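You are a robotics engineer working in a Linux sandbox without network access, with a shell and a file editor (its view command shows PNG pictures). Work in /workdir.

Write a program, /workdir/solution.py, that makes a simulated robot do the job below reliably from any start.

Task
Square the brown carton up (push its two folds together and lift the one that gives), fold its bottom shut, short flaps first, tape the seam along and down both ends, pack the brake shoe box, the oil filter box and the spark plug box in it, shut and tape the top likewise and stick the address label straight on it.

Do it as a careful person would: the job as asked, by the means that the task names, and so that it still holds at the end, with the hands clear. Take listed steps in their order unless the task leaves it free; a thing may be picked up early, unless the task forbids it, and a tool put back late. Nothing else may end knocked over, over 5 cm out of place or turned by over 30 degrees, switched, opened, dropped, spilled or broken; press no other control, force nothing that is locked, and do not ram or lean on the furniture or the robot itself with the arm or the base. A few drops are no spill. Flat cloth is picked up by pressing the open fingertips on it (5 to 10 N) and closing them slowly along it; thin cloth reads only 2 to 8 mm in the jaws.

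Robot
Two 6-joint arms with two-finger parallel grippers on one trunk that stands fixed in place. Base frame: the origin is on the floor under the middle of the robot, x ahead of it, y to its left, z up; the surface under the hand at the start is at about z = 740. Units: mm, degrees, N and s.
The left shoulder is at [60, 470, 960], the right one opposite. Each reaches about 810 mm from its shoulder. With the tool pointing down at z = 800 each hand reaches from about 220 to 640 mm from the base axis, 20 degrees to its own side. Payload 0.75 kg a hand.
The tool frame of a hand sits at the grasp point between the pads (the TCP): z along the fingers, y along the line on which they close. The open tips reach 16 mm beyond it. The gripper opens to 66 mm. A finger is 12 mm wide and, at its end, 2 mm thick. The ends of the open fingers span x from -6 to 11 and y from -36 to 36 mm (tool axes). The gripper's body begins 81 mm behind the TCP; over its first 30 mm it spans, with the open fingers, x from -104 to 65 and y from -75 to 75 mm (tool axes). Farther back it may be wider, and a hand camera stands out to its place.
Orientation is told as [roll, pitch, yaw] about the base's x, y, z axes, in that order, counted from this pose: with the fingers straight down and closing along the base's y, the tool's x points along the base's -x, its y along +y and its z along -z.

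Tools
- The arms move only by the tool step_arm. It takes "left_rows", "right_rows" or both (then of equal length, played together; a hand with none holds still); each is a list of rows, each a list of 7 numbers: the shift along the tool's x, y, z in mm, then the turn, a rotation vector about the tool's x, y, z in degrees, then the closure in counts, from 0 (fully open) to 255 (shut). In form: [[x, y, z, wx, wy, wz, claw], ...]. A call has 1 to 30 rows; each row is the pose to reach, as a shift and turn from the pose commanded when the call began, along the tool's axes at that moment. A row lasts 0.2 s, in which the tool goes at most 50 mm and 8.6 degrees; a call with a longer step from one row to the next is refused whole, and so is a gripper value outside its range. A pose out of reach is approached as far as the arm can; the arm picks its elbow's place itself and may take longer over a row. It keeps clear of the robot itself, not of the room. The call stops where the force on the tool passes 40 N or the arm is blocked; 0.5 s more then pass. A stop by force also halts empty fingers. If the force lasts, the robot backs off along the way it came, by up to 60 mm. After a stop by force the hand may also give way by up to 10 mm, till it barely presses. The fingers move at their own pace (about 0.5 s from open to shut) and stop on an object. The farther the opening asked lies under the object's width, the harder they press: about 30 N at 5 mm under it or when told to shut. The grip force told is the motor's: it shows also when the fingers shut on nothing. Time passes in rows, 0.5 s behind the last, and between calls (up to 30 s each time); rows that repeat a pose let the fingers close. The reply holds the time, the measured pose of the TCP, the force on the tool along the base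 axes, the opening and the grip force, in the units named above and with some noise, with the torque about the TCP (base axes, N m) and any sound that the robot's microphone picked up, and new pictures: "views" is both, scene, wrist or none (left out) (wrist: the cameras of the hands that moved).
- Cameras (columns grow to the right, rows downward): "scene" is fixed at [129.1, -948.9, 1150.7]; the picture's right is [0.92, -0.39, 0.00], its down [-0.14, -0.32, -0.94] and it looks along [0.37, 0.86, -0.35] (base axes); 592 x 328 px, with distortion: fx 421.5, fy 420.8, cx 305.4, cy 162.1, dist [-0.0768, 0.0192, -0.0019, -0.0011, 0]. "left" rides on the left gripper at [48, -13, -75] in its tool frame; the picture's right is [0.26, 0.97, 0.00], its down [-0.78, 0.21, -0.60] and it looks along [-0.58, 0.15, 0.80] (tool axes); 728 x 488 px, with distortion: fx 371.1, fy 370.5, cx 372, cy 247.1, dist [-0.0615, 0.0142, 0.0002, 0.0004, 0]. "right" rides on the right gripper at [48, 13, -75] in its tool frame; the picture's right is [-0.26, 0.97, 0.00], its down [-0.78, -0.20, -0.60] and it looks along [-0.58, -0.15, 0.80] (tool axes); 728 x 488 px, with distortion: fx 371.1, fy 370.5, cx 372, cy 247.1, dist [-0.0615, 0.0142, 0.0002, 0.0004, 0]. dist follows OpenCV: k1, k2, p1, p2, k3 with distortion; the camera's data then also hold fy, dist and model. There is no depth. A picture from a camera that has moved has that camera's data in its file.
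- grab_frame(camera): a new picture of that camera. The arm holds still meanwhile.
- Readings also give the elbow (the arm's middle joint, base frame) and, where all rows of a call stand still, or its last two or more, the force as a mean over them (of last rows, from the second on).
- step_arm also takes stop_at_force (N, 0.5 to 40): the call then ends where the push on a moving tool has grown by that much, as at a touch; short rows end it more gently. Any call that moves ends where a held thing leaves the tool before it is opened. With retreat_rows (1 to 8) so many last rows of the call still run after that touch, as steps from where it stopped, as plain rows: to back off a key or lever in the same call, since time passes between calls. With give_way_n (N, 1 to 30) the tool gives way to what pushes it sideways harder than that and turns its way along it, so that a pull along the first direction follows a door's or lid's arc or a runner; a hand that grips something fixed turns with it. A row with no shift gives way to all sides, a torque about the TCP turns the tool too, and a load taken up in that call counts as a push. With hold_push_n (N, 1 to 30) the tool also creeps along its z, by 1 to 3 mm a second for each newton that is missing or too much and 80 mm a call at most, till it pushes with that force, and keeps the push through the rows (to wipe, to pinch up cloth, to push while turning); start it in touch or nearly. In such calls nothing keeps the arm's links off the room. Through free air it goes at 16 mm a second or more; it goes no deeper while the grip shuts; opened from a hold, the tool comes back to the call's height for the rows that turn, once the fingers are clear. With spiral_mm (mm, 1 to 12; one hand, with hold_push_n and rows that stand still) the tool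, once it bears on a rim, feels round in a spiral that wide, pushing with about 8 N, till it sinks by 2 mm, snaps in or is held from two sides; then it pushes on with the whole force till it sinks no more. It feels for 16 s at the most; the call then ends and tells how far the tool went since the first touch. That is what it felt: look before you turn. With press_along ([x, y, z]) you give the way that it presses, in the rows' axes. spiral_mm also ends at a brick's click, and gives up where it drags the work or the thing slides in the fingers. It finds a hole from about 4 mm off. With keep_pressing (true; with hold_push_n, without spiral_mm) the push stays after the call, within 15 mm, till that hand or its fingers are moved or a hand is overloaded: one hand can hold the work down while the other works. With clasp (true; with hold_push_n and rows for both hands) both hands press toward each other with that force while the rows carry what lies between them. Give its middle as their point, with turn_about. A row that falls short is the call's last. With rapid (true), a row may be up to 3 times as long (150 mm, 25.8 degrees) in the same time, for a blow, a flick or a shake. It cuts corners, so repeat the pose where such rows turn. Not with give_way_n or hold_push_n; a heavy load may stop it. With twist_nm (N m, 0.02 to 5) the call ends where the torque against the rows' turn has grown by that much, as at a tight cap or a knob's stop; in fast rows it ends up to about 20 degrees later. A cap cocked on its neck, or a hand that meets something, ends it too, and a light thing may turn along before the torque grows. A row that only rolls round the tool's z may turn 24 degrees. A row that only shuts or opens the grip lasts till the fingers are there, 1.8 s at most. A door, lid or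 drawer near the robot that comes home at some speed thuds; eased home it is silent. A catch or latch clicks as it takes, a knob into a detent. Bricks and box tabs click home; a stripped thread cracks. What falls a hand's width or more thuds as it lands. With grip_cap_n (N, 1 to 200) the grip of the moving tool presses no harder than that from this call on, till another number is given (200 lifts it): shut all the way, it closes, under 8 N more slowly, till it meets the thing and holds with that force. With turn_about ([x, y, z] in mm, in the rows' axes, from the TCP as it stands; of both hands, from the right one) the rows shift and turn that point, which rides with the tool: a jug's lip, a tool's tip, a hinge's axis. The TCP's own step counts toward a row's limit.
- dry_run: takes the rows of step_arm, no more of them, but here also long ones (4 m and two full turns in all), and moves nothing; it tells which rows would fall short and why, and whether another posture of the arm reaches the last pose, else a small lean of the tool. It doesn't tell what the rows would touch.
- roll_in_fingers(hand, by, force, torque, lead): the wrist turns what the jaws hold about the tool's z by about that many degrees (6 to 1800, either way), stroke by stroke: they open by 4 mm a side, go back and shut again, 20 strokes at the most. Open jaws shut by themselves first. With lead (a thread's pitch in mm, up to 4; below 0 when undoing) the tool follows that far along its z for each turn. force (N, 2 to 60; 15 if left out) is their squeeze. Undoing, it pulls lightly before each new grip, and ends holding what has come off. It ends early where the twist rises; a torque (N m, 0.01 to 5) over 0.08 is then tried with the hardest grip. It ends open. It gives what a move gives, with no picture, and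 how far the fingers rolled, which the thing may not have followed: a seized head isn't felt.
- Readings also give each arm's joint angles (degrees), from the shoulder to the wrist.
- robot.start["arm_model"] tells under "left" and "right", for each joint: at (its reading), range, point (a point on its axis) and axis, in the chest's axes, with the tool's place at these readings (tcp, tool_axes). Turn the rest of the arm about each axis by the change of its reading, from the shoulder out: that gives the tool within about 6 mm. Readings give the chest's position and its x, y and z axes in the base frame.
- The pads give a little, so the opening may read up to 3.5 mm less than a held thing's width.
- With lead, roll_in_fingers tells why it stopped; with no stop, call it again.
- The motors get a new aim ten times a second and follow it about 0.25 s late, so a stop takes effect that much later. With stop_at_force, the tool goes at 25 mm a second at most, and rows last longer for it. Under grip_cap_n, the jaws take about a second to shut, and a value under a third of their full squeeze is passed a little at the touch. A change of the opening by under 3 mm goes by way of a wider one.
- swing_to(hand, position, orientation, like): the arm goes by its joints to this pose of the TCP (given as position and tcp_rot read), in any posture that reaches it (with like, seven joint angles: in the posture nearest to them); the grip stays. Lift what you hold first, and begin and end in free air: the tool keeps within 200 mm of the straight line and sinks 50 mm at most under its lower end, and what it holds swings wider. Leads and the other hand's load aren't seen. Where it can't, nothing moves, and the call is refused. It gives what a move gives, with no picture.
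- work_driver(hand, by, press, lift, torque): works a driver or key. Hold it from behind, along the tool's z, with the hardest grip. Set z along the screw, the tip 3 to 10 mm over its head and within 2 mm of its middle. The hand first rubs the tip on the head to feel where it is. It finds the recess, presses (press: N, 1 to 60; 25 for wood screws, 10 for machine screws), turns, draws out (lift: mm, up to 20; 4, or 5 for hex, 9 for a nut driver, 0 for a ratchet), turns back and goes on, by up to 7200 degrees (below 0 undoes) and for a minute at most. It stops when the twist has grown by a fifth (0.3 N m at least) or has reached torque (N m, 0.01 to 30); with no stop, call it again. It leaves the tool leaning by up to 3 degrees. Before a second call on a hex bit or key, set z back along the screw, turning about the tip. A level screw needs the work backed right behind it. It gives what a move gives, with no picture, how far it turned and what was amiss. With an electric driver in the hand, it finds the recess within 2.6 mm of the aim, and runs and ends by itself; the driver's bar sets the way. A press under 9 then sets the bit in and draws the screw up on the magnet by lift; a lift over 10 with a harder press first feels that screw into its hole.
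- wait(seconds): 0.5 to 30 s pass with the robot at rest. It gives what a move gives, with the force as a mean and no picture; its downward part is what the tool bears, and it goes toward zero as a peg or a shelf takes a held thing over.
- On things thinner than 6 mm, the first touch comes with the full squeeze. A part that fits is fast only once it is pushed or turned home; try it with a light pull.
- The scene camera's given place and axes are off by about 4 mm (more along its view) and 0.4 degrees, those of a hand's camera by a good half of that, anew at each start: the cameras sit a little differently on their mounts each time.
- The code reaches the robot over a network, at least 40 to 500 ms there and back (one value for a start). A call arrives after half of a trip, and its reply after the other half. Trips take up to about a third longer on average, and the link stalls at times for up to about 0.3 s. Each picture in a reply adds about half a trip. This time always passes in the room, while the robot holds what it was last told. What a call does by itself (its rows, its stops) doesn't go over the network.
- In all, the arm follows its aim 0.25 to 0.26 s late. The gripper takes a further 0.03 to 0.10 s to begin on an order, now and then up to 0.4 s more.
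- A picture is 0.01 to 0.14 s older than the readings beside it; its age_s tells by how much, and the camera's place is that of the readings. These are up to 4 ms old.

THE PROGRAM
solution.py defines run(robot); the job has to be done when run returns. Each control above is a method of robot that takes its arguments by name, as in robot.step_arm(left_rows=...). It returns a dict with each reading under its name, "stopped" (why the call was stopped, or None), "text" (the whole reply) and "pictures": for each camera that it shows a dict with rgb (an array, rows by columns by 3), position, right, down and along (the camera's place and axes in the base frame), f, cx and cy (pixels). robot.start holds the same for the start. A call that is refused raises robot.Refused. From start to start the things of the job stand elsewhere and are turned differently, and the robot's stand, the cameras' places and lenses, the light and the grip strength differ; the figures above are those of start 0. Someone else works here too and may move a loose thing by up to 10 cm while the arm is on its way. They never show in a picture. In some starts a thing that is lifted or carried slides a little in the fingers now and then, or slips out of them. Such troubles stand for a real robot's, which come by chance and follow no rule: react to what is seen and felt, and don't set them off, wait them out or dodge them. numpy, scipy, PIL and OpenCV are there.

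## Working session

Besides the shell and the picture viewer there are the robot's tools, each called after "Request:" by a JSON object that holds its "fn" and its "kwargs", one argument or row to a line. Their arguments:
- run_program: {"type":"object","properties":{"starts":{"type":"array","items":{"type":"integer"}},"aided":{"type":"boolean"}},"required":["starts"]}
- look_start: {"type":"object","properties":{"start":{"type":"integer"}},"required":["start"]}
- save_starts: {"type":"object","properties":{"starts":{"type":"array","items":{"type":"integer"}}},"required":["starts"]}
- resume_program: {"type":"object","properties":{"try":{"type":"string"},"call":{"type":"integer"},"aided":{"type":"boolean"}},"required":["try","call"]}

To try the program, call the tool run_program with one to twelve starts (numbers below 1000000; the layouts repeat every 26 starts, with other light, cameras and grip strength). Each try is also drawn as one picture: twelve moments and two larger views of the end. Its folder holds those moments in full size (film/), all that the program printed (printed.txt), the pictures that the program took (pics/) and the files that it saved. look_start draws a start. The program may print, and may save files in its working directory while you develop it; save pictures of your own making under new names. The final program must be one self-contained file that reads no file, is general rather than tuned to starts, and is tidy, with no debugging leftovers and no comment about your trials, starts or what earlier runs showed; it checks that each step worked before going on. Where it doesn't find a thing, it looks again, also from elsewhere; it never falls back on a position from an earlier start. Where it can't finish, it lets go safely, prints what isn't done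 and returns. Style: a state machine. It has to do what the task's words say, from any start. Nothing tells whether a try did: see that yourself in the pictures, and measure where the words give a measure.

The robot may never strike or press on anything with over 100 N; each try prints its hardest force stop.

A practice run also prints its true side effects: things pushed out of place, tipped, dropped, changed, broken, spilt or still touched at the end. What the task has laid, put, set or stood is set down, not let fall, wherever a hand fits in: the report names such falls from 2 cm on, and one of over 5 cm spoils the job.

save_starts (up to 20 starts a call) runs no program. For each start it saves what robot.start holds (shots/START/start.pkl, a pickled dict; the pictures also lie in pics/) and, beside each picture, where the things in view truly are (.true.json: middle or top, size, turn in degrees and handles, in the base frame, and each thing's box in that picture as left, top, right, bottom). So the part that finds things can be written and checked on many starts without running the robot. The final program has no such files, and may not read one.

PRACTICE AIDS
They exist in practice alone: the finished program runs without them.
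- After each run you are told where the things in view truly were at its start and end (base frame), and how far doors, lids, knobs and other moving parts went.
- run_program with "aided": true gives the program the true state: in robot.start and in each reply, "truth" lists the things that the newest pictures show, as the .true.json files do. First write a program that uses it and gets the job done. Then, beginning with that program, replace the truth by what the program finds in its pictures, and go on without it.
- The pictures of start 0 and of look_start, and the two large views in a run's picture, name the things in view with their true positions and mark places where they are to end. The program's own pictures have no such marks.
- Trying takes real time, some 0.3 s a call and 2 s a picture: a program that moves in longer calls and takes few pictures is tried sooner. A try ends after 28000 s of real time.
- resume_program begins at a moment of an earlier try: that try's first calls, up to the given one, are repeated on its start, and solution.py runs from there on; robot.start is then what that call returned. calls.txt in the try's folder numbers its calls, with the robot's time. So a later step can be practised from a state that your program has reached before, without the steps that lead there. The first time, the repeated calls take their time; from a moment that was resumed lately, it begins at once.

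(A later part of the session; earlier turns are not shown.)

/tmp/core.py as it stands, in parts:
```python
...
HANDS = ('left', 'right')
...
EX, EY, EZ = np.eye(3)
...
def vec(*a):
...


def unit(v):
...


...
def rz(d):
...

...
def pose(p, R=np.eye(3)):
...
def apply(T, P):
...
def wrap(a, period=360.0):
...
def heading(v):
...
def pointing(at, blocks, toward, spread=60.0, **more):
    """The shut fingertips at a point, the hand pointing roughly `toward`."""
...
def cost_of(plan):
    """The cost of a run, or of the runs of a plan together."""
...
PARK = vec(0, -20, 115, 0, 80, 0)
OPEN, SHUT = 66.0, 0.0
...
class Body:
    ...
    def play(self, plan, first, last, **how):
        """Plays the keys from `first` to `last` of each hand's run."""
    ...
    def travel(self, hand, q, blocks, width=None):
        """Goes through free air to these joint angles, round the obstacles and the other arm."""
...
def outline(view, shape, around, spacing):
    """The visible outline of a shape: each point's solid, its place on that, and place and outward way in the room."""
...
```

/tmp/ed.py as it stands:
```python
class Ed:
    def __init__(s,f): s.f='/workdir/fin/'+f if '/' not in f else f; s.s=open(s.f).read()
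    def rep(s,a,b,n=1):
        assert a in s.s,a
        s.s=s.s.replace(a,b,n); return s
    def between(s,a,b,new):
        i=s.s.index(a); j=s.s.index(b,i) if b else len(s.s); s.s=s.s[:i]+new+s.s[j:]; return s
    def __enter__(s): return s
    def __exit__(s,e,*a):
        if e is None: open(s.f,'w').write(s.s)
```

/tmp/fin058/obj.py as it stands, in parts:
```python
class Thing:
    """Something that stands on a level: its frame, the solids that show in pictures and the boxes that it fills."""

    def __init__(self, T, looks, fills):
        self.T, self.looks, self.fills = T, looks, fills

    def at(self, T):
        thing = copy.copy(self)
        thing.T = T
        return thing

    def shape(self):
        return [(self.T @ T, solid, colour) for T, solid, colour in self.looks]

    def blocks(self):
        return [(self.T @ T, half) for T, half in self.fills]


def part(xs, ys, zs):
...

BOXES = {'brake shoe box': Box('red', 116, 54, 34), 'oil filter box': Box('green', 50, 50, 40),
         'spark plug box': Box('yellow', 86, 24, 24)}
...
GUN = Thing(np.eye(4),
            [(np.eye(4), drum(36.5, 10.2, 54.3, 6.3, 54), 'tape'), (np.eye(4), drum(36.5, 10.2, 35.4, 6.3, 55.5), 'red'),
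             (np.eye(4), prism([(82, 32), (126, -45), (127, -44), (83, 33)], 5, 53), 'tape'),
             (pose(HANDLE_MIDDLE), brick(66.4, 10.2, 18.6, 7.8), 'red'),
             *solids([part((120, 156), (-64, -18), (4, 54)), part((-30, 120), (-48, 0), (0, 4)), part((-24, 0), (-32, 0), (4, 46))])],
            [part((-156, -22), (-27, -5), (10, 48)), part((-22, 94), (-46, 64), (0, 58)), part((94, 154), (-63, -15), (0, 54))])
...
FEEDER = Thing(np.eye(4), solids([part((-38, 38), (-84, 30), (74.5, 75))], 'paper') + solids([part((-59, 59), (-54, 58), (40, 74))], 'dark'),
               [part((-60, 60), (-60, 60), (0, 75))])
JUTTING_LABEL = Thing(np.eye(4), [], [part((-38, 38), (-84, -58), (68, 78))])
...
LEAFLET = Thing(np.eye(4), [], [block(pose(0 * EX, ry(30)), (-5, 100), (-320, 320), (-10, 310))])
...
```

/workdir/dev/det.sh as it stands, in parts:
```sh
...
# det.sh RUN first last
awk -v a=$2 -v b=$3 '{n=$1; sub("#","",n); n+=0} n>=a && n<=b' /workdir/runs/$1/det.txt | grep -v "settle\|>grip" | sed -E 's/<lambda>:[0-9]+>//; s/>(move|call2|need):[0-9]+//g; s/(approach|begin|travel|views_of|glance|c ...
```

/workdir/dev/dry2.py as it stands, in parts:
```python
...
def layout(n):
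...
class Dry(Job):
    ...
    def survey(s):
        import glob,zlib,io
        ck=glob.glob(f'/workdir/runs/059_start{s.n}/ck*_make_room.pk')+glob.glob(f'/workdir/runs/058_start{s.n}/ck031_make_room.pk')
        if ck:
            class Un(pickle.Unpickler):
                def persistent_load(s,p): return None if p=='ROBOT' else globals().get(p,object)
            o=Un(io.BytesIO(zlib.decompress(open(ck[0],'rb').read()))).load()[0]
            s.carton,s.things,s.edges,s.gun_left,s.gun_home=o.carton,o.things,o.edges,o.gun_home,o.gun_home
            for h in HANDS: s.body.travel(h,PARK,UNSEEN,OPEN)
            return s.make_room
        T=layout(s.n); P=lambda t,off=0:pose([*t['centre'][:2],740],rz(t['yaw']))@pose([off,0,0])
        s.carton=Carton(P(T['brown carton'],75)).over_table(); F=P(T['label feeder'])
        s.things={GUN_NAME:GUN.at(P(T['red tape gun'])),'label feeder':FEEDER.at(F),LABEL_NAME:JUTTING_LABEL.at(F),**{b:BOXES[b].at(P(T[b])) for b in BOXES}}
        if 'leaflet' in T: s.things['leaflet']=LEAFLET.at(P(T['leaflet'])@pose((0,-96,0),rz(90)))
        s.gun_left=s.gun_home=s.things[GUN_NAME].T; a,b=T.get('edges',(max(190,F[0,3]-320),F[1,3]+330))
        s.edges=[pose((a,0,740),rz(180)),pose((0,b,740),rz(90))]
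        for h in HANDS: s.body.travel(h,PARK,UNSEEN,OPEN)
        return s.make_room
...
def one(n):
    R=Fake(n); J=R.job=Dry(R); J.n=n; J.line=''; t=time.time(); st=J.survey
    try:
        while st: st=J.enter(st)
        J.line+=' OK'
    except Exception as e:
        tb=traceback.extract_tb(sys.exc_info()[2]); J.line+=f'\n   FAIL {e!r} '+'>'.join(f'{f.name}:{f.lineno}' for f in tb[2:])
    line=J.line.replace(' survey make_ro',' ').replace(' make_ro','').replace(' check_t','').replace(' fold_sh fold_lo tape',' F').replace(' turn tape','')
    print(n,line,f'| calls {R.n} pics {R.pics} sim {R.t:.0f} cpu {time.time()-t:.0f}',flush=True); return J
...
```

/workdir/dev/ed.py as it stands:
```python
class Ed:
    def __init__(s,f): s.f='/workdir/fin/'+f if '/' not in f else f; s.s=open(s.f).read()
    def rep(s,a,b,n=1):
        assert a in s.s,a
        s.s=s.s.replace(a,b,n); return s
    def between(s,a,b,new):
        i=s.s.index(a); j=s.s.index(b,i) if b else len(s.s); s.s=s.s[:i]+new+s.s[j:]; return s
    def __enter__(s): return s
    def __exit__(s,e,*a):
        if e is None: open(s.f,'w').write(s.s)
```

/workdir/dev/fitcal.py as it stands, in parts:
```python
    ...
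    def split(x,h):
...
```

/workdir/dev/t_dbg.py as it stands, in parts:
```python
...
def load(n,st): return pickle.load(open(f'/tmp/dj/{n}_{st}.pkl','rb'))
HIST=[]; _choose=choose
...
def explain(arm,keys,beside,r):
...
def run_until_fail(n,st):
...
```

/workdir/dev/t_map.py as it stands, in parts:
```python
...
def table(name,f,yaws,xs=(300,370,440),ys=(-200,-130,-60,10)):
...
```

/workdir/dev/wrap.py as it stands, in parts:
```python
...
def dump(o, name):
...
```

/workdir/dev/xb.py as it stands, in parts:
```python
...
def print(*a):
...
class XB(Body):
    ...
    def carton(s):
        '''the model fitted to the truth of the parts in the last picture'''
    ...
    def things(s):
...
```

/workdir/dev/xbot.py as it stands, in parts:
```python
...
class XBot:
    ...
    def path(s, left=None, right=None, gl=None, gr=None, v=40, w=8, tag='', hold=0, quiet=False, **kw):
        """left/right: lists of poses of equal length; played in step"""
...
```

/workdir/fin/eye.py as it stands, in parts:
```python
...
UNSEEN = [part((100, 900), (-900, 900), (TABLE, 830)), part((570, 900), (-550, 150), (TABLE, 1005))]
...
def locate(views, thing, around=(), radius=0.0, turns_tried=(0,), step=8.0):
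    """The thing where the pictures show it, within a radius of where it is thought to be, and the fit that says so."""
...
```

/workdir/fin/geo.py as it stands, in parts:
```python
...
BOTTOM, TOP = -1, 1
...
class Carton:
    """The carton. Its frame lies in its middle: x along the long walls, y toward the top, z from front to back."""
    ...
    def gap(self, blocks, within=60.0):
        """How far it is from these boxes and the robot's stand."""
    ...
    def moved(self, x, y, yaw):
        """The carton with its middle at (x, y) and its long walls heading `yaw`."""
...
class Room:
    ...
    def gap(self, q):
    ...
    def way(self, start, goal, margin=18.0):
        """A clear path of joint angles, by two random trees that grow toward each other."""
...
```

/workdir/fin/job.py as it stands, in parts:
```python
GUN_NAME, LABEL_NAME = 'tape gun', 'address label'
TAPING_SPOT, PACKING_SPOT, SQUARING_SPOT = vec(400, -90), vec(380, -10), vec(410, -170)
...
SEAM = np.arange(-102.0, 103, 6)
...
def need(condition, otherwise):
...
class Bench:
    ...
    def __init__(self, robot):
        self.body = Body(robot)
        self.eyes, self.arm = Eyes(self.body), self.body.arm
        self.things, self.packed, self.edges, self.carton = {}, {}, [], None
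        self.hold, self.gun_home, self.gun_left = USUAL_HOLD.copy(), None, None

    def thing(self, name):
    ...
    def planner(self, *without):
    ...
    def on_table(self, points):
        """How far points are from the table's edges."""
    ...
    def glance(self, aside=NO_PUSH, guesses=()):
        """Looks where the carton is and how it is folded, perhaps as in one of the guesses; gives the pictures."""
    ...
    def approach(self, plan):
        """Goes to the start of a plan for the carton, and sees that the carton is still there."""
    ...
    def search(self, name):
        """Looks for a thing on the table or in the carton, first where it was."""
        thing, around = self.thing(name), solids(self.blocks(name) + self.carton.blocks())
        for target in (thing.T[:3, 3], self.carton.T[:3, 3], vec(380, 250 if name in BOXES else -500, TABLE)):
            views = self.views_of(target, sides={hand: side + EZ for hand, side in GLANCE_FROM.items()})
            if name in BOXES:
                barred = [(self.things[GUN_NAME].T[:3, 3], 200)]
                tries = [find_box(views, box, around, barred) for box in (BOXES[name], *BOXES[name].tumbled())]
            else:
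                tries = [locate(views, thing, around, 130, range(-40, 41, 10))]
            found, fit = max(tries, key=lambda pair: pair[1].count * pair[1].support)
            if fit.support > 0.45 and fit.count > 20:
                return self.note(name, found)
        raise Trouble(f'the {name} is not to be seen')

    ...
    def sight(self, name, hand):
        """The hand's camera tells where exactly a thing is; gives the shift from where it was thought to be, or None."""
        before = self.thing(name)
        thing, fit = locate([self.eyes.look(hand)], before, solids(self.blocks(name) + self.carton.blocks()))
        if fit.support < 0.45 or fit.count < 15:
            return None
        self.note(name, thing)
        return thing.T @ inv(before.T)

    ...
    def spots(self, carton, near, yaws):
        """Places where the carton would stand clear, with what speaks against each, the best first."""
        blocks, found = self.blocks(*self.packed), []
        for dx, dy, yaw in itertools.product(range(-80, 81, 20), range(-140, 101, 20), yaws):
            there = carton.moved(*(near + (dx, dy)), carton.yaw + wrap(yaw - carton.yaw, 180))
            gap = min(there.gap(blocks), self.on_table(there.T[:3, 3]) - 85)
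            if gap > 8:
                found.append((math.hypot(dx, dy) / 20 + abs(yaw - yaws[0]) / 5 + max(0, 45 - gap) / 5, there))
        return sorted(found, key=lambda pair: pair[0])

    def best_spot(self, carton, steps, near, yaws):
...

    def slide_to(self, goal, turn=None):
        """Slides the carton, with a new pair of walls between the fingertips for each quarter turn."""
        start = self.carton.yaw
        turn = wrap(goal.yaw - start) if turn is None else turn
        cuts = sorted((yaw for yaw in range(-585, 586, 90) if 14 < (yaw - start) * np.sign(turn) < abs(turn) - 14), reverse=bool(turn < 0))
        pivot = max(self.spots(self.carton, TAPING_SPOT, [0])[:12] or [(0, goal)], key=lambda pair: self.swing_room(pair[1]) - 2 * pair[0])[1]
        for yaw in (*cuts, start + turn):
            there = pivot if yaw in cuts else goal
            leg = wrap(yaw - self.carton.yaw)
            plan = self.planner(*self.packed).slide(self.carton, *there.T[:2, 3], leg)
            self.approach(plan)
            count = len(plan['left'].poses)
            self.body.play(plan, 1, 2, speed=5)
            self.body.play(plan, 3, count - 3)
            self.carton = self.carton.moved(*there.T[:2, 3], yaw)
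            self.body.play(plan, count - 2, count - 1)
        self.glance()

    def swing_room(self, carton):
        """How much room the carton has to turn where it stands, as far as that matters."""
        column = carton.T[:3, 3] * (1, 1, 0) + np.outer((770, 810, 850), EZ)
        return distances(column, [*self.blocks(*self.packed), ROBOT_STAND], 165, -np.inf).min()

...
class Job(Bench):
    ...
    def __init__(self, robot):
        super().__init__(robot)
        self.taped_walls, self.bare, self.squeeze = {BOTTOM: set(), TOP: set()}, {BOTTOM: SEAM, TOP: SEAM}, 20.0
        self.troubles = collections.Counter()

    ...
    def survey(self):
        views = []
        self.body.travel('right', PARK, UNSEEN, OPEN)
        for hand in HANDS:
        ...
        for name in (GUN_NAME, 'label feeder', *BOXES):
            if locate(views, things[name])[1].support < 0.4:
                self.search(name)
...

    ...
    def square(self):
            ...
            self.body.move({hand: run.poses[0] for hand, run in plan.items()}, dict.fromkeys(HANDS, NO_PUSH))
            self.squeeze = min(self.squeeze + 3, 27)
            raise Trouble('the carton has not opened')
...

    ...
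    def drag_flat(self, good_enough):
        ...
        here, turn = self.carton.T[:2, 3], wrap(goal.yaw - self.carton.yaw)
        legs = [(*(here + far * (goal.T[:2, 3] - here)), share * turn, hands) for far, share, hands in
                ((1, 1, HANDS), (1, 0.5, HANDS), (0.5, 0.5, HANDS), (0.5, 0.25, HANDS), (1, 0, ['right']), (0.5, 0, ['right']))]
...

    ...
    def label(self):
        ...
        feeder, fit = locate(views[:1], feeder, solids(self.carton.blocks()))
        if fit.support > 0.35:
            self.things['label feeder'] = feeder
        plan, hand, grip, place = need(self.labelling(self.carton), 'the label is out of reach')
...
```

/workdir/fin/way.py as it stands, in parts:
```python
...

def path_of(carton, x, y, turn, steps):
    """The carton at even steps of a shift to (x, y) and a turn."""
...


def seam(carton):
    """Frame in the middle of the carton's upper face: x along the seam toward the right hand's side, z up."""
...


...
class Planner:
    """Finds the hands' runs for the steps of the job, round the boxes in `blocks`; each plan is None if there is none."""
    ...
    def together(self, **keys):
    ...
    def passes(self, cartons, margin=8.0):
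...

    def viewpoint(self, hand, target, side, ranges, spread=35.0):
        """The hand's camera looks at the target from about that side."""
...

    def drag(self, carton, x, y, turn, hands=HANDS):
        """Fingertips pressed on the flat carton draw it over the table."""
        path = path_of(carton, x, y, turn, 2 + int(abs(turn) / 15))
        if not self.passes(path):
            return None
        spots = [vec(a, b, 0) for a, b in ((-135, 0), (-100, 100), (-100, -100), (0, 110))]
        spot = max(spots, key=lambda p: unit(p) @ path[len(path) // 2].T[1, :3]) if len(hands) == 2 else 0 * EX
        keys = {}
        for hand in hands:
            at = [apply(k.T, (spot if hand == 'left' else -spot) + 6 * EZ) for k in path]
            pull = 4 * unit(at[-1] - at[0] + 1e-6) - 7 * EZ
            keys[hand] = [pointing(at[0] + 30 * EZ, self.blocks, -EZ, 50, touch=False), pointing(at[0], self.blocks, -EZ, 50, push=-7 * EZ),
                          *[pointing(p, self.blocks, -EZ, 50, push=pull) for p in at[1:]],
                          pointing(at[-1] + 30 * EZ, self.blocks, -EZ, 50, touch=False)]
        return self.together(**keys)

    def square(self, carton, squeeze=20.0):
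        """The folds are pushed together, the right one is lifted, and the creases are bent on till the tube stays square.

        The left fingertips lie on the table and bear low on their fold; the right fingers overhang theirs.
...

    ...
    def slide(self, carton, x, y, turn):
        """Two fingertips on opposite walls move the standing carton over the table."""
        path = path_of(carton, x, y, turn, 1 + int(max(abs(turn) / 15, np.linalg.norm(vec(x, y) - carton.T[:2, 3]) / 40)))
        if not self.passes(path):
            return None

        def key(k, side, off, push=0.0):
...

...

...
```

```bash
cd /workdir/dev; cat > t_tmp.py <<'E'
from ed import Ed
with Ed('obj.py') as e:
    e.rep('''    """Something that stands on a level: its frame, the solids that show in pictures and the boxes that it fills."""

    def __init__(self, T, looks, fills):
        self.T, self.looks, self.fills = T, looks, fills
''','''    """Something that stands on a level: its frame, the solids that show in pictures and the boxes that it fills.

    It counts as seen where the pictures show the share `sure` of its outline.
    """

    def __init__(self, T, looks, fills, sure=0.45):
        self.T, self.looks, self.fills, self.sure = T, looks, fills, sure
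''')
    e.rep("[part((-60, 60), (-60, 60), (0, 75))])","[part((-60, 60), (-60, 60), (0, 75))], 0.3)")
with Ed('job.py') as e:
    e.rep("if fit.support > 0.45 and fit.count > 20:","if fit.support > thing.sure and fit.count > 20:")
    e.rep("if fit.support < 0.45 or fit.count < 15:","if fit.support < thing.sure or fit.count < 15:")
    e.rep("if locate(views, things[name])[1].support < 0.4:","if locate(views, things[name])[1].support < things[name].sure:")
    e.rep("if fit.support > 0.35:\n            self.things['label feeder'] = feeder","if fit.support > feeder.sure:\n            self.things['label feeder'] = feeder")
s=open('dry2.py').read()
a=s.index("        import glob,zlib,io"); b=s.index("        T=layout(s.n); P=")
s=s[:a]+'''        p=f'/workdir/dev/truth/seen{s.n}.pkl'
        if os.path.exists(p):
            K,T,s.edges=pickle.load(open(p,'rb')); M={GUN_NAME:GUN,'label feeder':FEEDER,LABEL_NAME:JUTTING_LABEL,'leaflet':LEAFLET,**BOXES}
            s.carton=Carton(K); s.things={n:M[n].at(T[n]) for n in T}; s.gun_left=s.gun_home=T[GUN_NAME]
            for h in HANDS: s.body.travel(h,PARK,UNSEEN,OPEN)
            return s.make_room
'''+s[b:]
open('dry2.py','w').write(s)
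from rl import *
m=load('/workdir/runs/059_start4/v040.pk'); T={n:t.T for n,t in m['things'].items()}; T['brake shoe box']=pose((257,340,740),rz(179))
pickle.dump((m['carton'].T,T,[pose((204,0,740),rz(180)),pose((0,420,740),rz(90))]),open('truth/seen4.pkl','wb'))
E
python3 t_tmp.py
cat > t_tmp.py <<'E'
exec(open('/workdir/dev/t_dbg.py').read().split("if __name__=='__main__':\n    for n in map")[0])
J=load(1,'square'); print({a[:5]:(*b.T[:2,3].round().tolist(),round(heading(b.T[:3,0]))) for a,b in J.things.items()},'carton',J.carton.T[:2,3],J.carton.yaw,[ (e[:2,3],heading(e[:3,0])) for e in J.edges])
P=J.planner(); S=J.spots(J.carton,SQUARING_SPOT,(-93,-87,-99)); print(len(S),[(round(c,1),*k.T[:2,3].round(),round(k.yaw)) for c,k in S[:8]])
g=J.best_spot(J.carton,[P.square],SQUARING_SPOT,(-93,-87,-99)); print(g.T[:2,3],g.yaw)
here,turn=J.carton.T[:2,3],wrap(g.yaw-J.carton.yaw)
for far,share,hands in ((1, 1, HANDS), (1, 0.5, HANDS), (0.5, 0.5, HANDS), (0.5, 0.25, HANDS), (1, 0, ['right']), (0.5, 0, ['right'])):
    HIST.clear(); p=P.drag(J.carton,*(here+far*(g.T[:2,3]-here)),share*turn,hands); print(far,share,cost_of(p),[explain(*h)[:200] for h in HIST])
J=run_until_fail(23,'fold_short'); print([explain(*h)[:260] for h in HIST[-2:]])
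E
python3 t_tmp.py | cut -c1-600
```

```text
{'tape ': (517.0, -662.0, 18), 'label': (613.0, -21.0, -96), 'oil f': (581.0, 185.0, 101), 'addre': (613.0, -21.0, -96), 'leafl': (755.0, -330.0, -10), 'brake': (390.0, 290.0, 0), 'spark': (550.0, 290.0, 0)} carton [ 473.7 -320.5] -109.26812223529998 [(array([304., -50.]), 180.0), (array([450., 350.]), 91.0)]
57 [(np.float64(6.9), np.float64(410.0), np.float64(-170.0), -87), (np.float64(7.1), np.float64(410.0), np.float64(-190.0), -87), (7.3, np.float64(450.0), np.float64(-310.0), -93), (np.float64(7.4), np.float64(430.0), np.float64(-290.0), -93), (np.float64(7.5), np.float64(410.0), np.float64(-150.0), -87), (np.float64(7.5), np.float64(450.0), np.float64(-290.0), -99), (7.6, np.float64(470.0), np.float64(-310.0), -93), (np.float64(7.9), np.float64(430.0), np.float64(-310.0), -93)]
[ 430. -310.] -87.0
1 1 inf ['l None 0/0[-55.  76.  11.   0.  93. -55.]@[ 522. -193.  796.] 0/0[-55.  78.  11.   0.  90. -55.]@[ 522. -193.  766.] 0/0[-57.  78.  11.   0.  90. -57.]@[ 490. -185.  766.] 0/0[ -57.   77.   28.  -14. ']
1 0.5 inf ['l None 0/0[-55.  76.  11.   0.  93. -55.]@[ 522. -193.  796.] 0/0[-55.  78.  11.   0.  90. -55.]@[ 522. -193.  766.] 0/0[-57.  78.  11.   0.  90. -57.]@[ 487. -184.  766.] 0/0[ -57.   75.   34.  -15. ']
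0.5 0.5 inf ['l None 0/0[-55.  76.  11.   0.  93. -55.]@[ 522. -193.  796.] 0/0[-55.  78.  11.   0.  90. -55.]@[ 522. -193.  766.] 0/0[-56.  78.  11.   0.  90. -56.]@[ 498. -187.  766.] 0/0[-58.  78.  11.   0.  90.']
0.5 0.25 inf ['l None 0/0[-55.  76.  11.   0.  93. -55.]@[ 522. -193.  796.] 0/0[-55.  78.  11.   0.  90. -55.]@[ 522. -193.  766.] 0/0[-56.  78.  11.   0.  90. -56.]@[ 505. -188.  766.] 0/0[-57.  78.  11.   0.  90.']
1 0 0.2881320727291107 ['r 0 1068/400 1057/400 1065/400 1058/400 1059/400']
0.5 0 0.25027873375793735 ['r 0 1068/400 1057/400 1063/400 1065/400 1070/400']
23 Trouble('the arms find no way to do it') {'label': (518.0, 52.0, -90), 'addre': (518.0, 52.0, -90), 'leafl': (641.0, -270.0, -2), 'tape ': (387.0, -606.0, -10)} carton [360.  30.] 80.00000000000004
['l 8 152/152 131/131 116/116 101/101 88/88 78/76 81/59 85/31 102/61', 'r 2 247/247 256/256 258/258 261/261 255/255 248/246 243/203 222/104 219/130']
```

```bash
cd /workdir/dev; cat > t_tmp.py <<'E'
from ed import Ed
with Ed('way.py') as e:
    e.between("def path_of(","def seam(","")
    e.between("    def viewpoint(","    def viewpoint(","") if 0 else None
    e.rep("    def viewpoint(self",'''    def path(self, carton, x, y, turn, stride):
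        """The carton at even steps of a shift to (x, y) and a turn, on a bow if something is in the straight way."""
        shift = vec(x, y) - carton.T[:2, 3]
        for bow in ((0, 0), (-20, 0), (20, 0), (0, -25), (0, 25), (-45, 0), (45, 0)):
            steps = np.linspace(0, 1, 2 + int(max(abs(turn) / 15, np.linalg.norm(shift) / stride, 2 * any(bow))))
            path = [carton.moved(*(carton.T[:2, 3] + s * shift + math.sin(math.pi * s) * vec(*bow)), carton.yaw + s * turn) for s in steps]
            if self.passes(path):
                return path
        return None

    def viewpoint(self''')
    e.between("    def drag(self","    def square(",'''    def drag(self, carton, x, y, turn, hands=HANDS):
        """Fingertips pressed on the flat carton draw it over the table."""
        path = self.path(carton, x, y, turn, 70)
        if not path:
            return None

        def keys(spot):
            at = [apply(k.T, spot + 6 * EZ) for k in path]
            pull = 4 * unit(at[-1] - at[0] + 1e-6) - 7 * EZ
            return [pointing(at[0] + 30 * EZ, self.blocks, -EZ, 50, touch=False), pointing(at[0], self.blocks, -EZ, 50, push=-7 * EZ),
                    *[pointing(p, self.blocks, -EZ, 50, push=pull) for p in at[1:]],
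                    pointing(at[-1] + 30 * EZ, self.blocks, -EZ, 50, touch=False)]

        if len(hands) == 1:
            return self.together(**{hands[0]: keys(0 * EX)})
        spots = sorted((vec(a, b, 0) for a, b in ((-135, 0), (-100, 100), (-100, -100), (0, 110))), key=lambda p: -unit(p) @ path[len(path) // 2].T[1, :3])
        return next(filter(None, (self.together(left=keys(spot), right=keys(-spot)) for spot in spots[:3])), None)

''')
    e.rep("""        path = path_of(carton, x, y, turn, 1 + int(max(abs(turn) / 15, np.linalg.norm(vec(x, y) - carton.T[:2, 3]) / 40)))
        if not self.passes(path):
            return None
""","""        path = self.path(carton, x, y, turn, 40)
        if not path:
            return None
""")
with Ed('job.py') as e:
    e.rep("self.things, self.packed, self.edges, self.carton = {}, {}, [], None","self.things, self.packed, self.edges, self.carton, self.shunned = {}, {}, [], None, []")
    e.rep("            if gap > 8:\n","            if gap > 8 and all(np.linalg.norm(there.T[:2, 3] - place) > 25 for place in self.shunned):\n")
    e.rep("""            plan = self.planner(*self.packed).slide(self.carton, *there.T[:2, 3], leg)
""","""            plan = self.planner(*self.packed).slide(self.carton, *there.T[:2, 3], leg)
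            self.shunned = [] if plan else [*self.shunned, there.T[:2, 3]]
""")
E
python3 t_tmp.py; sed -i 's/^        while st: st=J.enter(st)$/        while st: st=J.enter(st)/' dry2.py; timeout 560 python3 dry2.py 1 23 13 15 18 2 | cut -c1-420
```

```text
1  (bl)(sl) square[drag 430,-310,-109][drag 430,-310,-98][drag 430,-310,-93][drag 430,-310,-93]
   FAIL Trouble('the arms find no way to do it') square:405>approach:92>begin:55>need:13 | calls 60 pics 16 sim 146 cpu 18
23  (ol)(sl) square[drag 350,-290,-87]<29s> stand[to 380,-150,-107] F turn[slide 380,-150,73] flip[to 360,30,80] spread pack(bl)<-34,-5,90> pack(ol)<28,-15,0> pack(sl)<-24,0,90> pack fold_sh[slide 380,-150,73] fold_lo tape turn[slide 380,-150,-107]
   FAIL Trouble('the arms find no way to do it') turn:583>slide_to:69>slide_to:176>approach:92>begin:55>need:13 | calls 265 pics 79 sim 884 cpu 92
13  (bl)(sr) square[drag 330,-210,-87] stand[to 360,-130,-107] F turn[slide 380,-150,73] flip[to 300,-10,80] spread pack(bl)<-34,-5,90> pack(ol)<28,0,90> pack(sl)<-24,-15,90> pack F turn[slide 360,-150,-107] label finish OK | calls 342 pics 97 sim 1175 cpu 84
15  (bl)(sl) square stand[to 440,-70,-107] F turn[slide 440,-70,73] flip[to 420,30,80] spread pack(bl)<34,5,90> pack(ol)<-28,15,0> pack(sl)<24,0,90> pack fold_sh[slide 420,-110,73] fold_lo tape turn[slide 440,-110,-107] label finish OK | calls 331 pics 97 sim 1122 cpu 77
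18  (ol)(sl) square[drag 390,-130,-93] stand[to 400,-90,-107] F turn[slide 400,-90,73] flip[to 380,10,80] spread pack(bl)<-34,-5,90> pack(ol)<28,0,0> pack(sl)<-24,-15,90> pack fold_sh[slide 400,-110,73] fold_lo tape turn[slide 400,-90,-107] label[slide 400,-130,-100] finish OK | calls 350 pics 105 sim 1167 cpu 84
2  (ol)(sl) square[drag 350,-190,-87] stand[to 346,-115,-87] F turn[slide 400,-110,73] flip[to 330,-170,90] spread[slide 300,-10,80] pack(bl)<34,5,90> pack(ol)<-28,0,90> pack(sl)<24,0,90> pack F turn[slide 400,-110,-107] label finish OK | calls 355 pics 101 sim 1207 cpu 101
```

```bash
cd /workdir/dev; cat > t_tmp.py <<'E'
exec(open('/workdir/dev/t_dbg.py').read().split("if __name__=='__main__':\n    for n in map")[0])
if sys.argv[1]=='1':
  J=load(1,'square'); print({a[:5]:(*b.T[:2,3].round().tolist(),round(heading(b.T[:3,0]))) for a,b in J.things.items()})
  P=J.planner(); S=J.spots(J.carton,SQUARING_SPOT,(-93,-87,-99))
  for c,k in S[:30]:
    HIST.clear(); p=P.square(k); print(round(c,1),*k.T[:2,3].round(),round(k.yaw),round(cost_of(p),1),len(HIST),[h[0].hand[0]+('-' if h[3] is None else '%d'%h[3].cost) for h in HIST])
  HIST.clear(); P.square(S[0][1]); print([explain(*h)[:400] for h in HIST[:3]])
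else:
  J=load(23,'turn'); 
  _s=Planner.slide
  def sl(s,k,x,y,t):
      HIST.clear(); r=_s(s,k,x,y,t); print(k.T[:2,3],k.yaw,x,y,t,cost_of(r),[explain(*h)[:200] for h in HIST]); return r
  Planner.slide=sl
  try: J.turn()
  except Trouble as e: print(e)
E
python3 t_tmp.py 1 | cut -c1-1300 & python3 t_tmp.py 23 | cut -c1-600; wait
```

```text
[ 380. -150.] 72.99999999999997 400.0 -170.0 -27.99999999999997 inf ['l None 845/363 784/118 784/118 498/13 216/0[-51.  56.  56. -11.  29. 155.]@[474. -80. 811.] 216/0[-51.  56.  56. -11.  29. 155.]@[474. -80. 811.] 225/46']
the arms find no way to do it
{'tape ': (517.0, -662.0, 18), 'label': (613.0, -21.0, -96), 'oil f': (581.0, 185.0, 101), 'addre': (613.0, -21.0, -96), 'leafl': (755.0, -330.0, -10), 'brake': (390.0, 290.0, 0), 'spark': (550.0, 290.0, 0)}
6.9 410.0 -170.0 -87 inf 0 []
7.1 410.0 -190.0 -87 inf 0 []
7.3 450.0 -310.0 -93 inf 9 ['l-', 'l-', 'r5', 'l-', 'l-', 'r8', 'l-', 'l-', 'r7']
7.4 430.0 -290.0 -93 inf 9 ['l-', 'l-', 'r5', 'l-', 'l-', 'r8', 'l-', 'l-', 'r7']
7.5 410.0 -150.0 -87 inf 0 []
7.5 450.0 -290.0 -99 inf 9 ['l-', 'l-', 'r5', 'l-', 'l-', 'r8', 'l-', 'l-', 'r7']
7.6 470.0 -310.0 -93 inf 9 ['l-', 'l-', 'r4', 'l-', 'l-', 'r7', 'l-', 'l-', 'r7']
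7.9 430.0 -310.0 -93 inf 9 ['l-', 'l-', 'r5', 'l-', 'l-', 'r8', 'l-', 'l-', 'r7']
8.0 450.0 -290.0 -93 inf 9 ['l-', 'l-', 'r5', 'l-', 'l-', 'r8', 'l-', 'l-', 'r7']
8.1 490.0 -310.0 -93 inf 9 ['l-', 'l-', 'r4', 'l-', 'l-', 'r7', 'l-', 'l-', 'r6']
8.1 430.0 -290.0 -99 inf 9 ['l-', 'l-', 'r5', 'l-', 'l-', 'r9', 'l-', 'l-', 'r8']
8.4 410.0 -210.0 -87 inf 0 []
8.5 450.0 -310.0 -87 66.9 9 ['l-', 'l-', 'r4', 'l58', 'l-', 'r7', 'l-', 'l-', 'r7']
8.5 450.0 -310.0 -99 inf 9 ['l-', 'l-', 'r5', 'l-', 'l-', 'r8', 'l-', 'l-', 'r7']
8.8 470.0 -290.0 -99 inf 9 ['l-', 'l-', 'r5', 'l-', 'l-', 'r8', 'l-', 'l-', 'r7']
8.8 470.0 -310.0 -99 inf 9 ['l-', 'l-', 'r5', 'l-', 'l-', 'r8', 'l-', 'l-', 'r7']
8.8 470.0 -290.0 -93 inf 9 ['l-', 'l-', 'r4', 'l-', 'l-', 'r8', 'l-', 'l-', 'r7']
9.0 410.0 -230.0 -87 inf 0 []
9.1 430.0 -310.0 -87 46.2 9 ['l56', 'l-', 'r5', 'l42', 'l37', 'r8', 'l-', 'l-', 'r7']
9.1 430.0 -310.0 -99 inf 9 ['l-', 'l-', 'r5', 'l-', 'l-', 'r9', 'l-', 'l-', 'r8']
9.1 410.0 -130.0 -93 inf 0 []
9.2 470.0 -310.0 -87 inf 9 ['l-', 'l-', 'r4', 'l-', 'l-', 'r7', 'l-', 'l-', 'r6']
9.3 490.0 -310.0 -99 inf 9 ['l-', 'l-', 'r4', 'l-', 'l-', 'r7', 'l-', 'l-', 'r7']
9.4 430.0 -270.0 -99 inf 9 ['l-', 'l-', 'r5', 'l-', 'l-', 'r9', 'l-', 'l-', 'r8']
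9.4 410.0 -130.0 -87 inf 0 []
9.7 490.0 -290.0 -99 inf 9 ['l-', 'l-', 'r4', 'l-', 'l-', 'r8', 'l-', 'l-', 'r7']
9.7 490.0 -290.0 -93 inf 9 ['l-', 'l-', 'r4', 'l-', 'l-', 'r7', 'l-', 'l-', 'r7']
9.9 410.0 -270.0 -93 55.9 9 ['l-', 'l-', 'r5', 'l-', 'l46', 'r9', 'l-', 'l-', 'r8']
10.0 410.0 -250.0 -87 inf 0 []
10.1 490.0 -310.0 -87 inf 9 ['l-', 'l-', 'r4', 'l-', 'l-', 'r7', 'l-', 'l-', 'r6']
[]
```

```bash
cd /workdir/dev; cat > t_tmp.py <<'E'
from ed import Ed
with Ed('job.py') as e:
    e.rep("gap = min(there.gap(blocks), self.on_table(there.T[:3, 3]) - 85)","gap = min(there.gap(blocks), self.on_table(there.T[:3, 3]) - (58 if carton.shear < 15 else 85))")
    e.between("    def slide_to(self","    def swing_room",'''    def sliding(self, goal, pivot, turn):
        """The legs of a slide, with a new pair of walls between the fingertips for each quarter turn: plans and ends."""
        planner, start, legs = self.planner(*self.packed), self.carton.yaw, [(None, self.carton)]
        cuts = sorted((yaw for yaw in range(-585, 586, 90) if 14 < (yaw - start) * np.sign(turn) < abs(turn) - 14), reverse=bool(turn < 0))
        for yaw in (*cuts, start + turn):
            carton, at = legs[-1][1], (pivot if yaw in cuts else goal).T[:2, 3]
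            legs.append((planner.slide(carton, *at, wrap(yaw - carton.yaw)), carton.moved(*at, yaw)))
            if not legs[-1][0]:
                return None
        return legs[1:]

    def slide_to(self, goal):
        turn = wrap(goal.yaw - self.carton.yaw)
        roomy = sorted(self.spots(self.carton, TAPING_SPOT, [0])[:24], key=lambda pair: 2 * pair[0] - self.swing_room(pair[1]))
        pivots = [there for _, there in roomy[::3]] + [self.carton, goal] if abs(turn) > 28 else [goal]
        turns_tried = [turn, turn - math.copysign(360, turn)] if abs(turn) > 150 else [turn]
        legs = next(filter(None, (self.sliding(goal, pivot, turn) for pivot in pivots for turn in turns_tried)), None)
        self.shunned = [] if legs else [*self.shunned, goal.T[:2, 3]]
        for plan, there in need(legs, 'there is no way to slide the carton to its place'):
            self.approach(plan)
            count = len(plan['left'].poses)
            self.body.play(plan, 1, 2, speed=5)
            self.body.play(plan, 3, count - 3)
            self.carton = there
            self.body.play(plan, count - 2, count - 1)
        self.glance()

''')
E
python3 t_tmp.py; timeout 570 python3 dry2.py 1 23 0 19 24 9 22 21 4 | cut -c1-420
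```

```text
1  (bl)(sl) square
   FAIL Trouble('the arms find no way to do it') square:410>drag_flat:70>drag_flat:451>approach:92>begin:55>need:13 | calls 26 pics 0 sim 63 cpu 3
0  (bl)(ol)(sl) square[drag 350,-230,-75][drag 350,-230,-87] stand[to 340,-150,-107] F turn[slide 360,-170,73] flip[to 340,10,80] spread pack(bl)<-34,-5,90> pack(ol)<28,-15,0> pack(sl)<-24,0,90> pack fold_sh[slide 340,-150,73] fold_lo tape turn[slide 360,-170,-107] label[slide 380,-190,-100] finish OK | calls 374 pics 109 sim 1275 cpu 95
23  (ol)(sl) square[drag 350,-290,-87] stand[to 380,-150,-107] F turn[slide 380,-150,73] flip[to 360,30,80] spread pack(bl)<-34,-5,90> pack(ol)<28,-15,0> pack(sl)<-24,0,90> pack fold_sh[slide 380,-150,73] fold_lo tape turn[slide 380,-150,-107] label finish OK | calls 345 pics 101 sim 1173 cpu 100
24  (bl)(ol)(sl) square stand[to 380,-110,-107] F turn[slide 380,-110,73] flip[to 340,10,80] spread pack(bl)<-34,-5,90> pack(ol)<28,-15,0> pack(sl)<-24,0,90> pack fold_sh[slide 360,-130,73] fold_lo tape turn[slide 380,-130,-107] label finish OK | calls 354 pics 97 sim 1197 cpu 85
19  (sl) square[drag 350,-90,-93] stand[to 380,-90,-107] F turn[slide 400,-90,73] flip[to 330,-110,90]<28s> spread[slide 380,-10,70] pack(bl)<34,5,90> pack(ol)<-28,0,90> pack(sl)<24,-0,90> pack F turn[slide 400,-110,-107] label finish OK | calls 337 pics 101 sim 1135 cpu 106
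9  (sl) square[drag 410,-170,-87] stand[to 440,-70,-107] F turn[slide 440,-70,73] flip[to 420,30,80] spread pack(bl)<34,-5,90> pack(ol)<-28,0,90> pack(sl)<24,0,90> pack fold_sh[slide 420,-110,73] fold_lo tape turn[slide 440,-110,-107] label finish OK | calls 334 pics 101 sim 1135 cpu 77
22  (ol)(sl) square[drag 410,-170,-87] stand[to 440,-70,-107] F turn[slide 440,-70,73] flip[to 420,30,80] spread pack(bl)<34,5,90> pack(ol)<-28,15,0> pack(sl)<24,0,90> pack fold_sh[slide 440,-150,73] fold_lo tape turn[slide 440,-90,-107] label finish OK | calls 347 pics 101 sim 1173 cpu 84
21  (bl)(ol)(sl) square[drag 370,-190,-87] stand[to 380,-130,-107] F turn[slide 380,-110,79] flip[to 380,-10,70] spread pack(bl)<34,5,90> pack(ol)<-28,15,180> pack(sl)<24,0,90> pack F turn[slide 380,-130,-101] label[slide 380,-210,-100] finish OK | calls 357 pics 101 sim 1187 cpu 78
4  (ol)(sl) square[drag 350,-190,-93] stand[to 400,-110,-107] F turn[slide 400,-110,73] flip[to 320,10,80] spread pack(bl)<34,5,90> pack(ol)<-28,15,0> pack(sl)<24,15,90> pack F turn[slide 380,-110,-107] label finish OK | calls 345 pics 97 sim 1174 cpu 79
```

```bash
cd /workdir/dev; cat > t_tmp.py <<'E'
from ed import Ed
with Ed('job.py') as e:
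    e.between("        legs = [(*(here + far","        self.approach(plan)\n        count = len(plan['right'].poses)",'''        shift = goal.T[:2, 3] - here
        legs = [(*(here + shift * (x, y)), share * turn) for x in (1, 0.5) for y in (1, 0.5, 0) for share in (1, 0.5, 0)]
        legs.sort(key=lambda leg: np.linalg.norm(goal.T[:2, 3] - leg[:2]) + 4 * abs(turn - leg[2]))
        plan, leg = next(((plan, leg) for leg in legs for plan in [planner.drag(self.carton, *leg)] if plan), (None, None))
''')
    e.rep("{BOTTOM: SEAM, TOP: SEAM}, 20.0","{BOTTOM: SEAM, TOP: SEAM}, 22.0")
    e.rep("self.squeeze = min(self.squeeze + 3, 27)","self.squeeze = min(self.squeeze + 2.5, 27)")
with Ed('way.py') as e:
    e.rep("def drag(self, carton, x, y, turn, hands=HANDS):\n        \"\"\"Fingertips pressed on the flat carton draw it over the table.\"\"\"","def drag(self, carton, x, y, turn):\n        \"\"\"Fingertips pressed on the flat carton draw it over the table; one hand will do if it need not turn.\"\"\"")
    e.rep("""        if len(hands) == 1:
            return self.together(**{hands[0]: keys(0 * EX)})
""","")
    e.rep("""        return next(filter(None, (self.together(left=keys(spot), right=keys(-spot)) for spot in spots[:3])), None)""",
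"""        plan = next(filter(None, (self.together(left=keys(spot), right=keys(-spot)) for spot in spots[:3])), None)
        return plan if plan or turn else self.together(right=keys(0 * EX))""")
    e.rep("def square(self, carton, squeeze=20.0):","def square(self, carton, squeeze=22.0):")
E
python3 t_tmp.py; (timeout 300 python3 dry2.py 1 | cut -c1-420) & sed -n '/^33[89] /,/^36[0-3] /p' ../runs/060_start5/det.txt | grep -v fit_carton | sed -E 's/<lambda>:[0-9]+>//; s/>move:[0-9]+>call2:[0-9]+//' | cut -c1-230; grep -E "#3(38|52) fit" ../runs/060_start5/out.txt | cut -c1-200; python3 pv.py 060_start5 4 0.55 335-342 349-352; wait
```

```text
339 t920 fold_long:2182>approach:1775>begin:1739>travel:712>call2:2457 rows15   | l at[208.  94. 914.] lag[ 0.5 -0.3  0.9] p[0. 0. 0.] F[ 1. -2.  3.] w30.1
340 t927 fold_long:2182>approach:1775>begin:1739>travel:712>call2:2457 rows26   | r at[467.  62. 880.] lag[-2.1  0.1 -0.7] p[0. 0. 0.] F[-1. -1.  3.] w0.0
342 t933 fold_long:2183 rows24   | l at[304.  89. 898.] lag[ 0.1  2.8 -0.8] p[ 4.  -0.8 -1.9] F[ 1. -6.  1.] w30.6 | r at[386.  76. 893.] lag[ 4.9 -2.1  1.9] p[-3.4  0.6 -2.9] F[14.  7. -1.] w0.0
  #343 TROUBLE the long flaps do not lie flat fold_long:2191>need:1696
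343 t937 fold_long:2189 rows17   | l at[322.  69. 858.] lag[-20.  -12.6  12.7] p[ 0.  0. -5.] F[-13.   7.  25.] w27.8 | r at[360.  29. 858.] lag[10.8  1.1 12.9] p[-0.   0.  -4.5] F[12. 11.  5.] w0.0
344 t938 recover:2387>let_go:2366 rows3   | l at[322.  69. 857.] lag[-19.4 -12.9  12.6] p[0. 0. 0.] F[-9.  2. 16.] w28.0 | r at[360.  28. 858.] lag[10.6  0.5 13. ] p[0. 0. 0.] F[10.  8.  2.] w0.0
345 t940 recover:2387>let_go:2370>grip:690 rows4   | l at[325.  68. 857.] lag[-16.7 -13.4  11.7] p[0. 0. 0.] F[-9.  2. 15.] w38.6
346 t942 recover:2387>let_go:2371 rows9   | l at[342.  95. 904.] lag[-1.3  0.5 -1.7] p[0. 0. 0.] F[-1. -1. -5.] w40.2
347 t945 recover:2387>let_go:2371 rows9   | r at[356.  17. 904.] lag[-1.  -1.3 -1.1] p[0. 0. 0.] F[-0.  0. -5.] w0.0
#347 t945 cpu126 == check_tape
348 t948 check_tape:2245>glance:1766>views_of:1759>begin:1739>travel:712>call2:2457 rows13   | l at[274.  72. 983.] lag[-0.4  0.   0.5] p[0. 0. 0.] F[ 1. -0. -4.] w65.9
350 t954 check_tape:2245>glance:1766>views_of:1759>begin:1739>travel:712>call2:2457 rows19   | r at[ 265. -214.  987.] lag[ 0.4 -0.9 -1.3] p[0. 0. 0.] F[4. 4. 1.] w65.9
#352 t954 cpu127 == fold_long
353 t961 fold_long:2182>approach:1775>begin:1739>travel:712>call2:2457 rows12   | l at[324. 103. 921.] lag[1.3 0.7 0.1] p[0. 0. 0.] F[ 0. -1.  3.] w30.1
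354 t966 fold_long:2182>approach:1775>begin:1739>travel:712>call2:2457 rows22   | r at[396.  57. 902.] lag[-1.5  0.3  0.2] p[0. 0. 0.] F[-10. -13.  -0.] w0.0
356 t970 fold_long:2183 rows15   | l at[340.  78. 870.] lag[-2.1  1.9 -2.4] p[ 1.8 -0.6 -4.1] F[-6.  5.  4.] w30.2 | r at[352.  38. 867.] lag[-5.6  4.5  2.7] p[-1.4  0.4 -4.3] F[ 8. 11.  1.] w0.0
357 t972 fold_long:2189 rows7   | l at[347.  75. 849.] lag[-2.6 -1.1  3.9] p[ 0.  0. -5.] F[-10.   9.  10.] w29.9 | r at[347.  26. 848.] lag[-2.8  4.8  3.1] p[-0.   0.  -4.5] F[2. 4. 9.] w0.0
358 t974 fold_long:2192>lift_off:2009 rows3   | r at[347.  26. 848.] lag[-2.8  4.8  3.1] p[0. 0. 0.] F[1. 4. 4.] w0.0
359 t976 fold_long:2192>lift_off:2010 rows8   | r at[349.  20. 904.] lag[-0.8 -1.1 -0.8] p[0. 0. 0.] F[-1. -0. -4.] w0.0
360 t982 fold_long:2193>glance:1766>views_of:1759>begin:1739>travel:712>call2:2457 rows22   | r at[ 272. -148.  968.] lag[ 0.8 -1.4 -0.7] p[0. 0. 0.] F[5. 6. 1.] w65.9
  #338 fit_carton r0.0 0.88 n323 moved [4.8 1.2] -1 (328,-7,79) back[-1.7  0.5 -0.7] front[-1.9  0.9  0.3] lt 88/87 ft -37/-38 rt 88/85 shear 88/87 bt -32/-35
  #352 fit_carton r0.0 0.94 n465 moved [-3.6 -3.3] -7 (325,-10,72) back[-0.5  0.6 -0.7] front[-0.5  1.1  0.3] ft 43/44 rt 90/88 bt 45/44 lt 90/88 shear 88/88
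  #352 fit_carton r0.0 0.86 n383 moved [-3.7 -3.6] -7 (324,-10,73) back[-0.5  0.5 -0.7] front[-0.6  0.7  0.3] ft 90/44 rt 90/88 bt 90/44 lt 90/88 shear 88/88
  #352 fit_carton r0.0 0.81 n354 moved [-3.7 -3.3] -7 (324,-10,73) back[-0.6  0.6 -0.7] front[-0.6  1.2  0.3] ft 42/44 rt 90/88 bt 21/44 lt 90/88 shear 89/88
[337, 338, 341, 349, 351, 352]
1  (bl)(sl) square[drag 390,-235,-109][drag 390,-150,-93] stand[to 400,-90,-107] F turn[slide 420,-90,85] flip[to 420,30,80] spread pack(bl)<34,5,90> pack(ol)<-28,15,180> pack(sl)<24,0,90> pack fold_sh[slide 400,-110,73] fold_lo tape turn[slide 420,-90,-95] label[slide 420,-170,-100] finish OK | calls 367 pics 109 sim 1235 cpu 112
```

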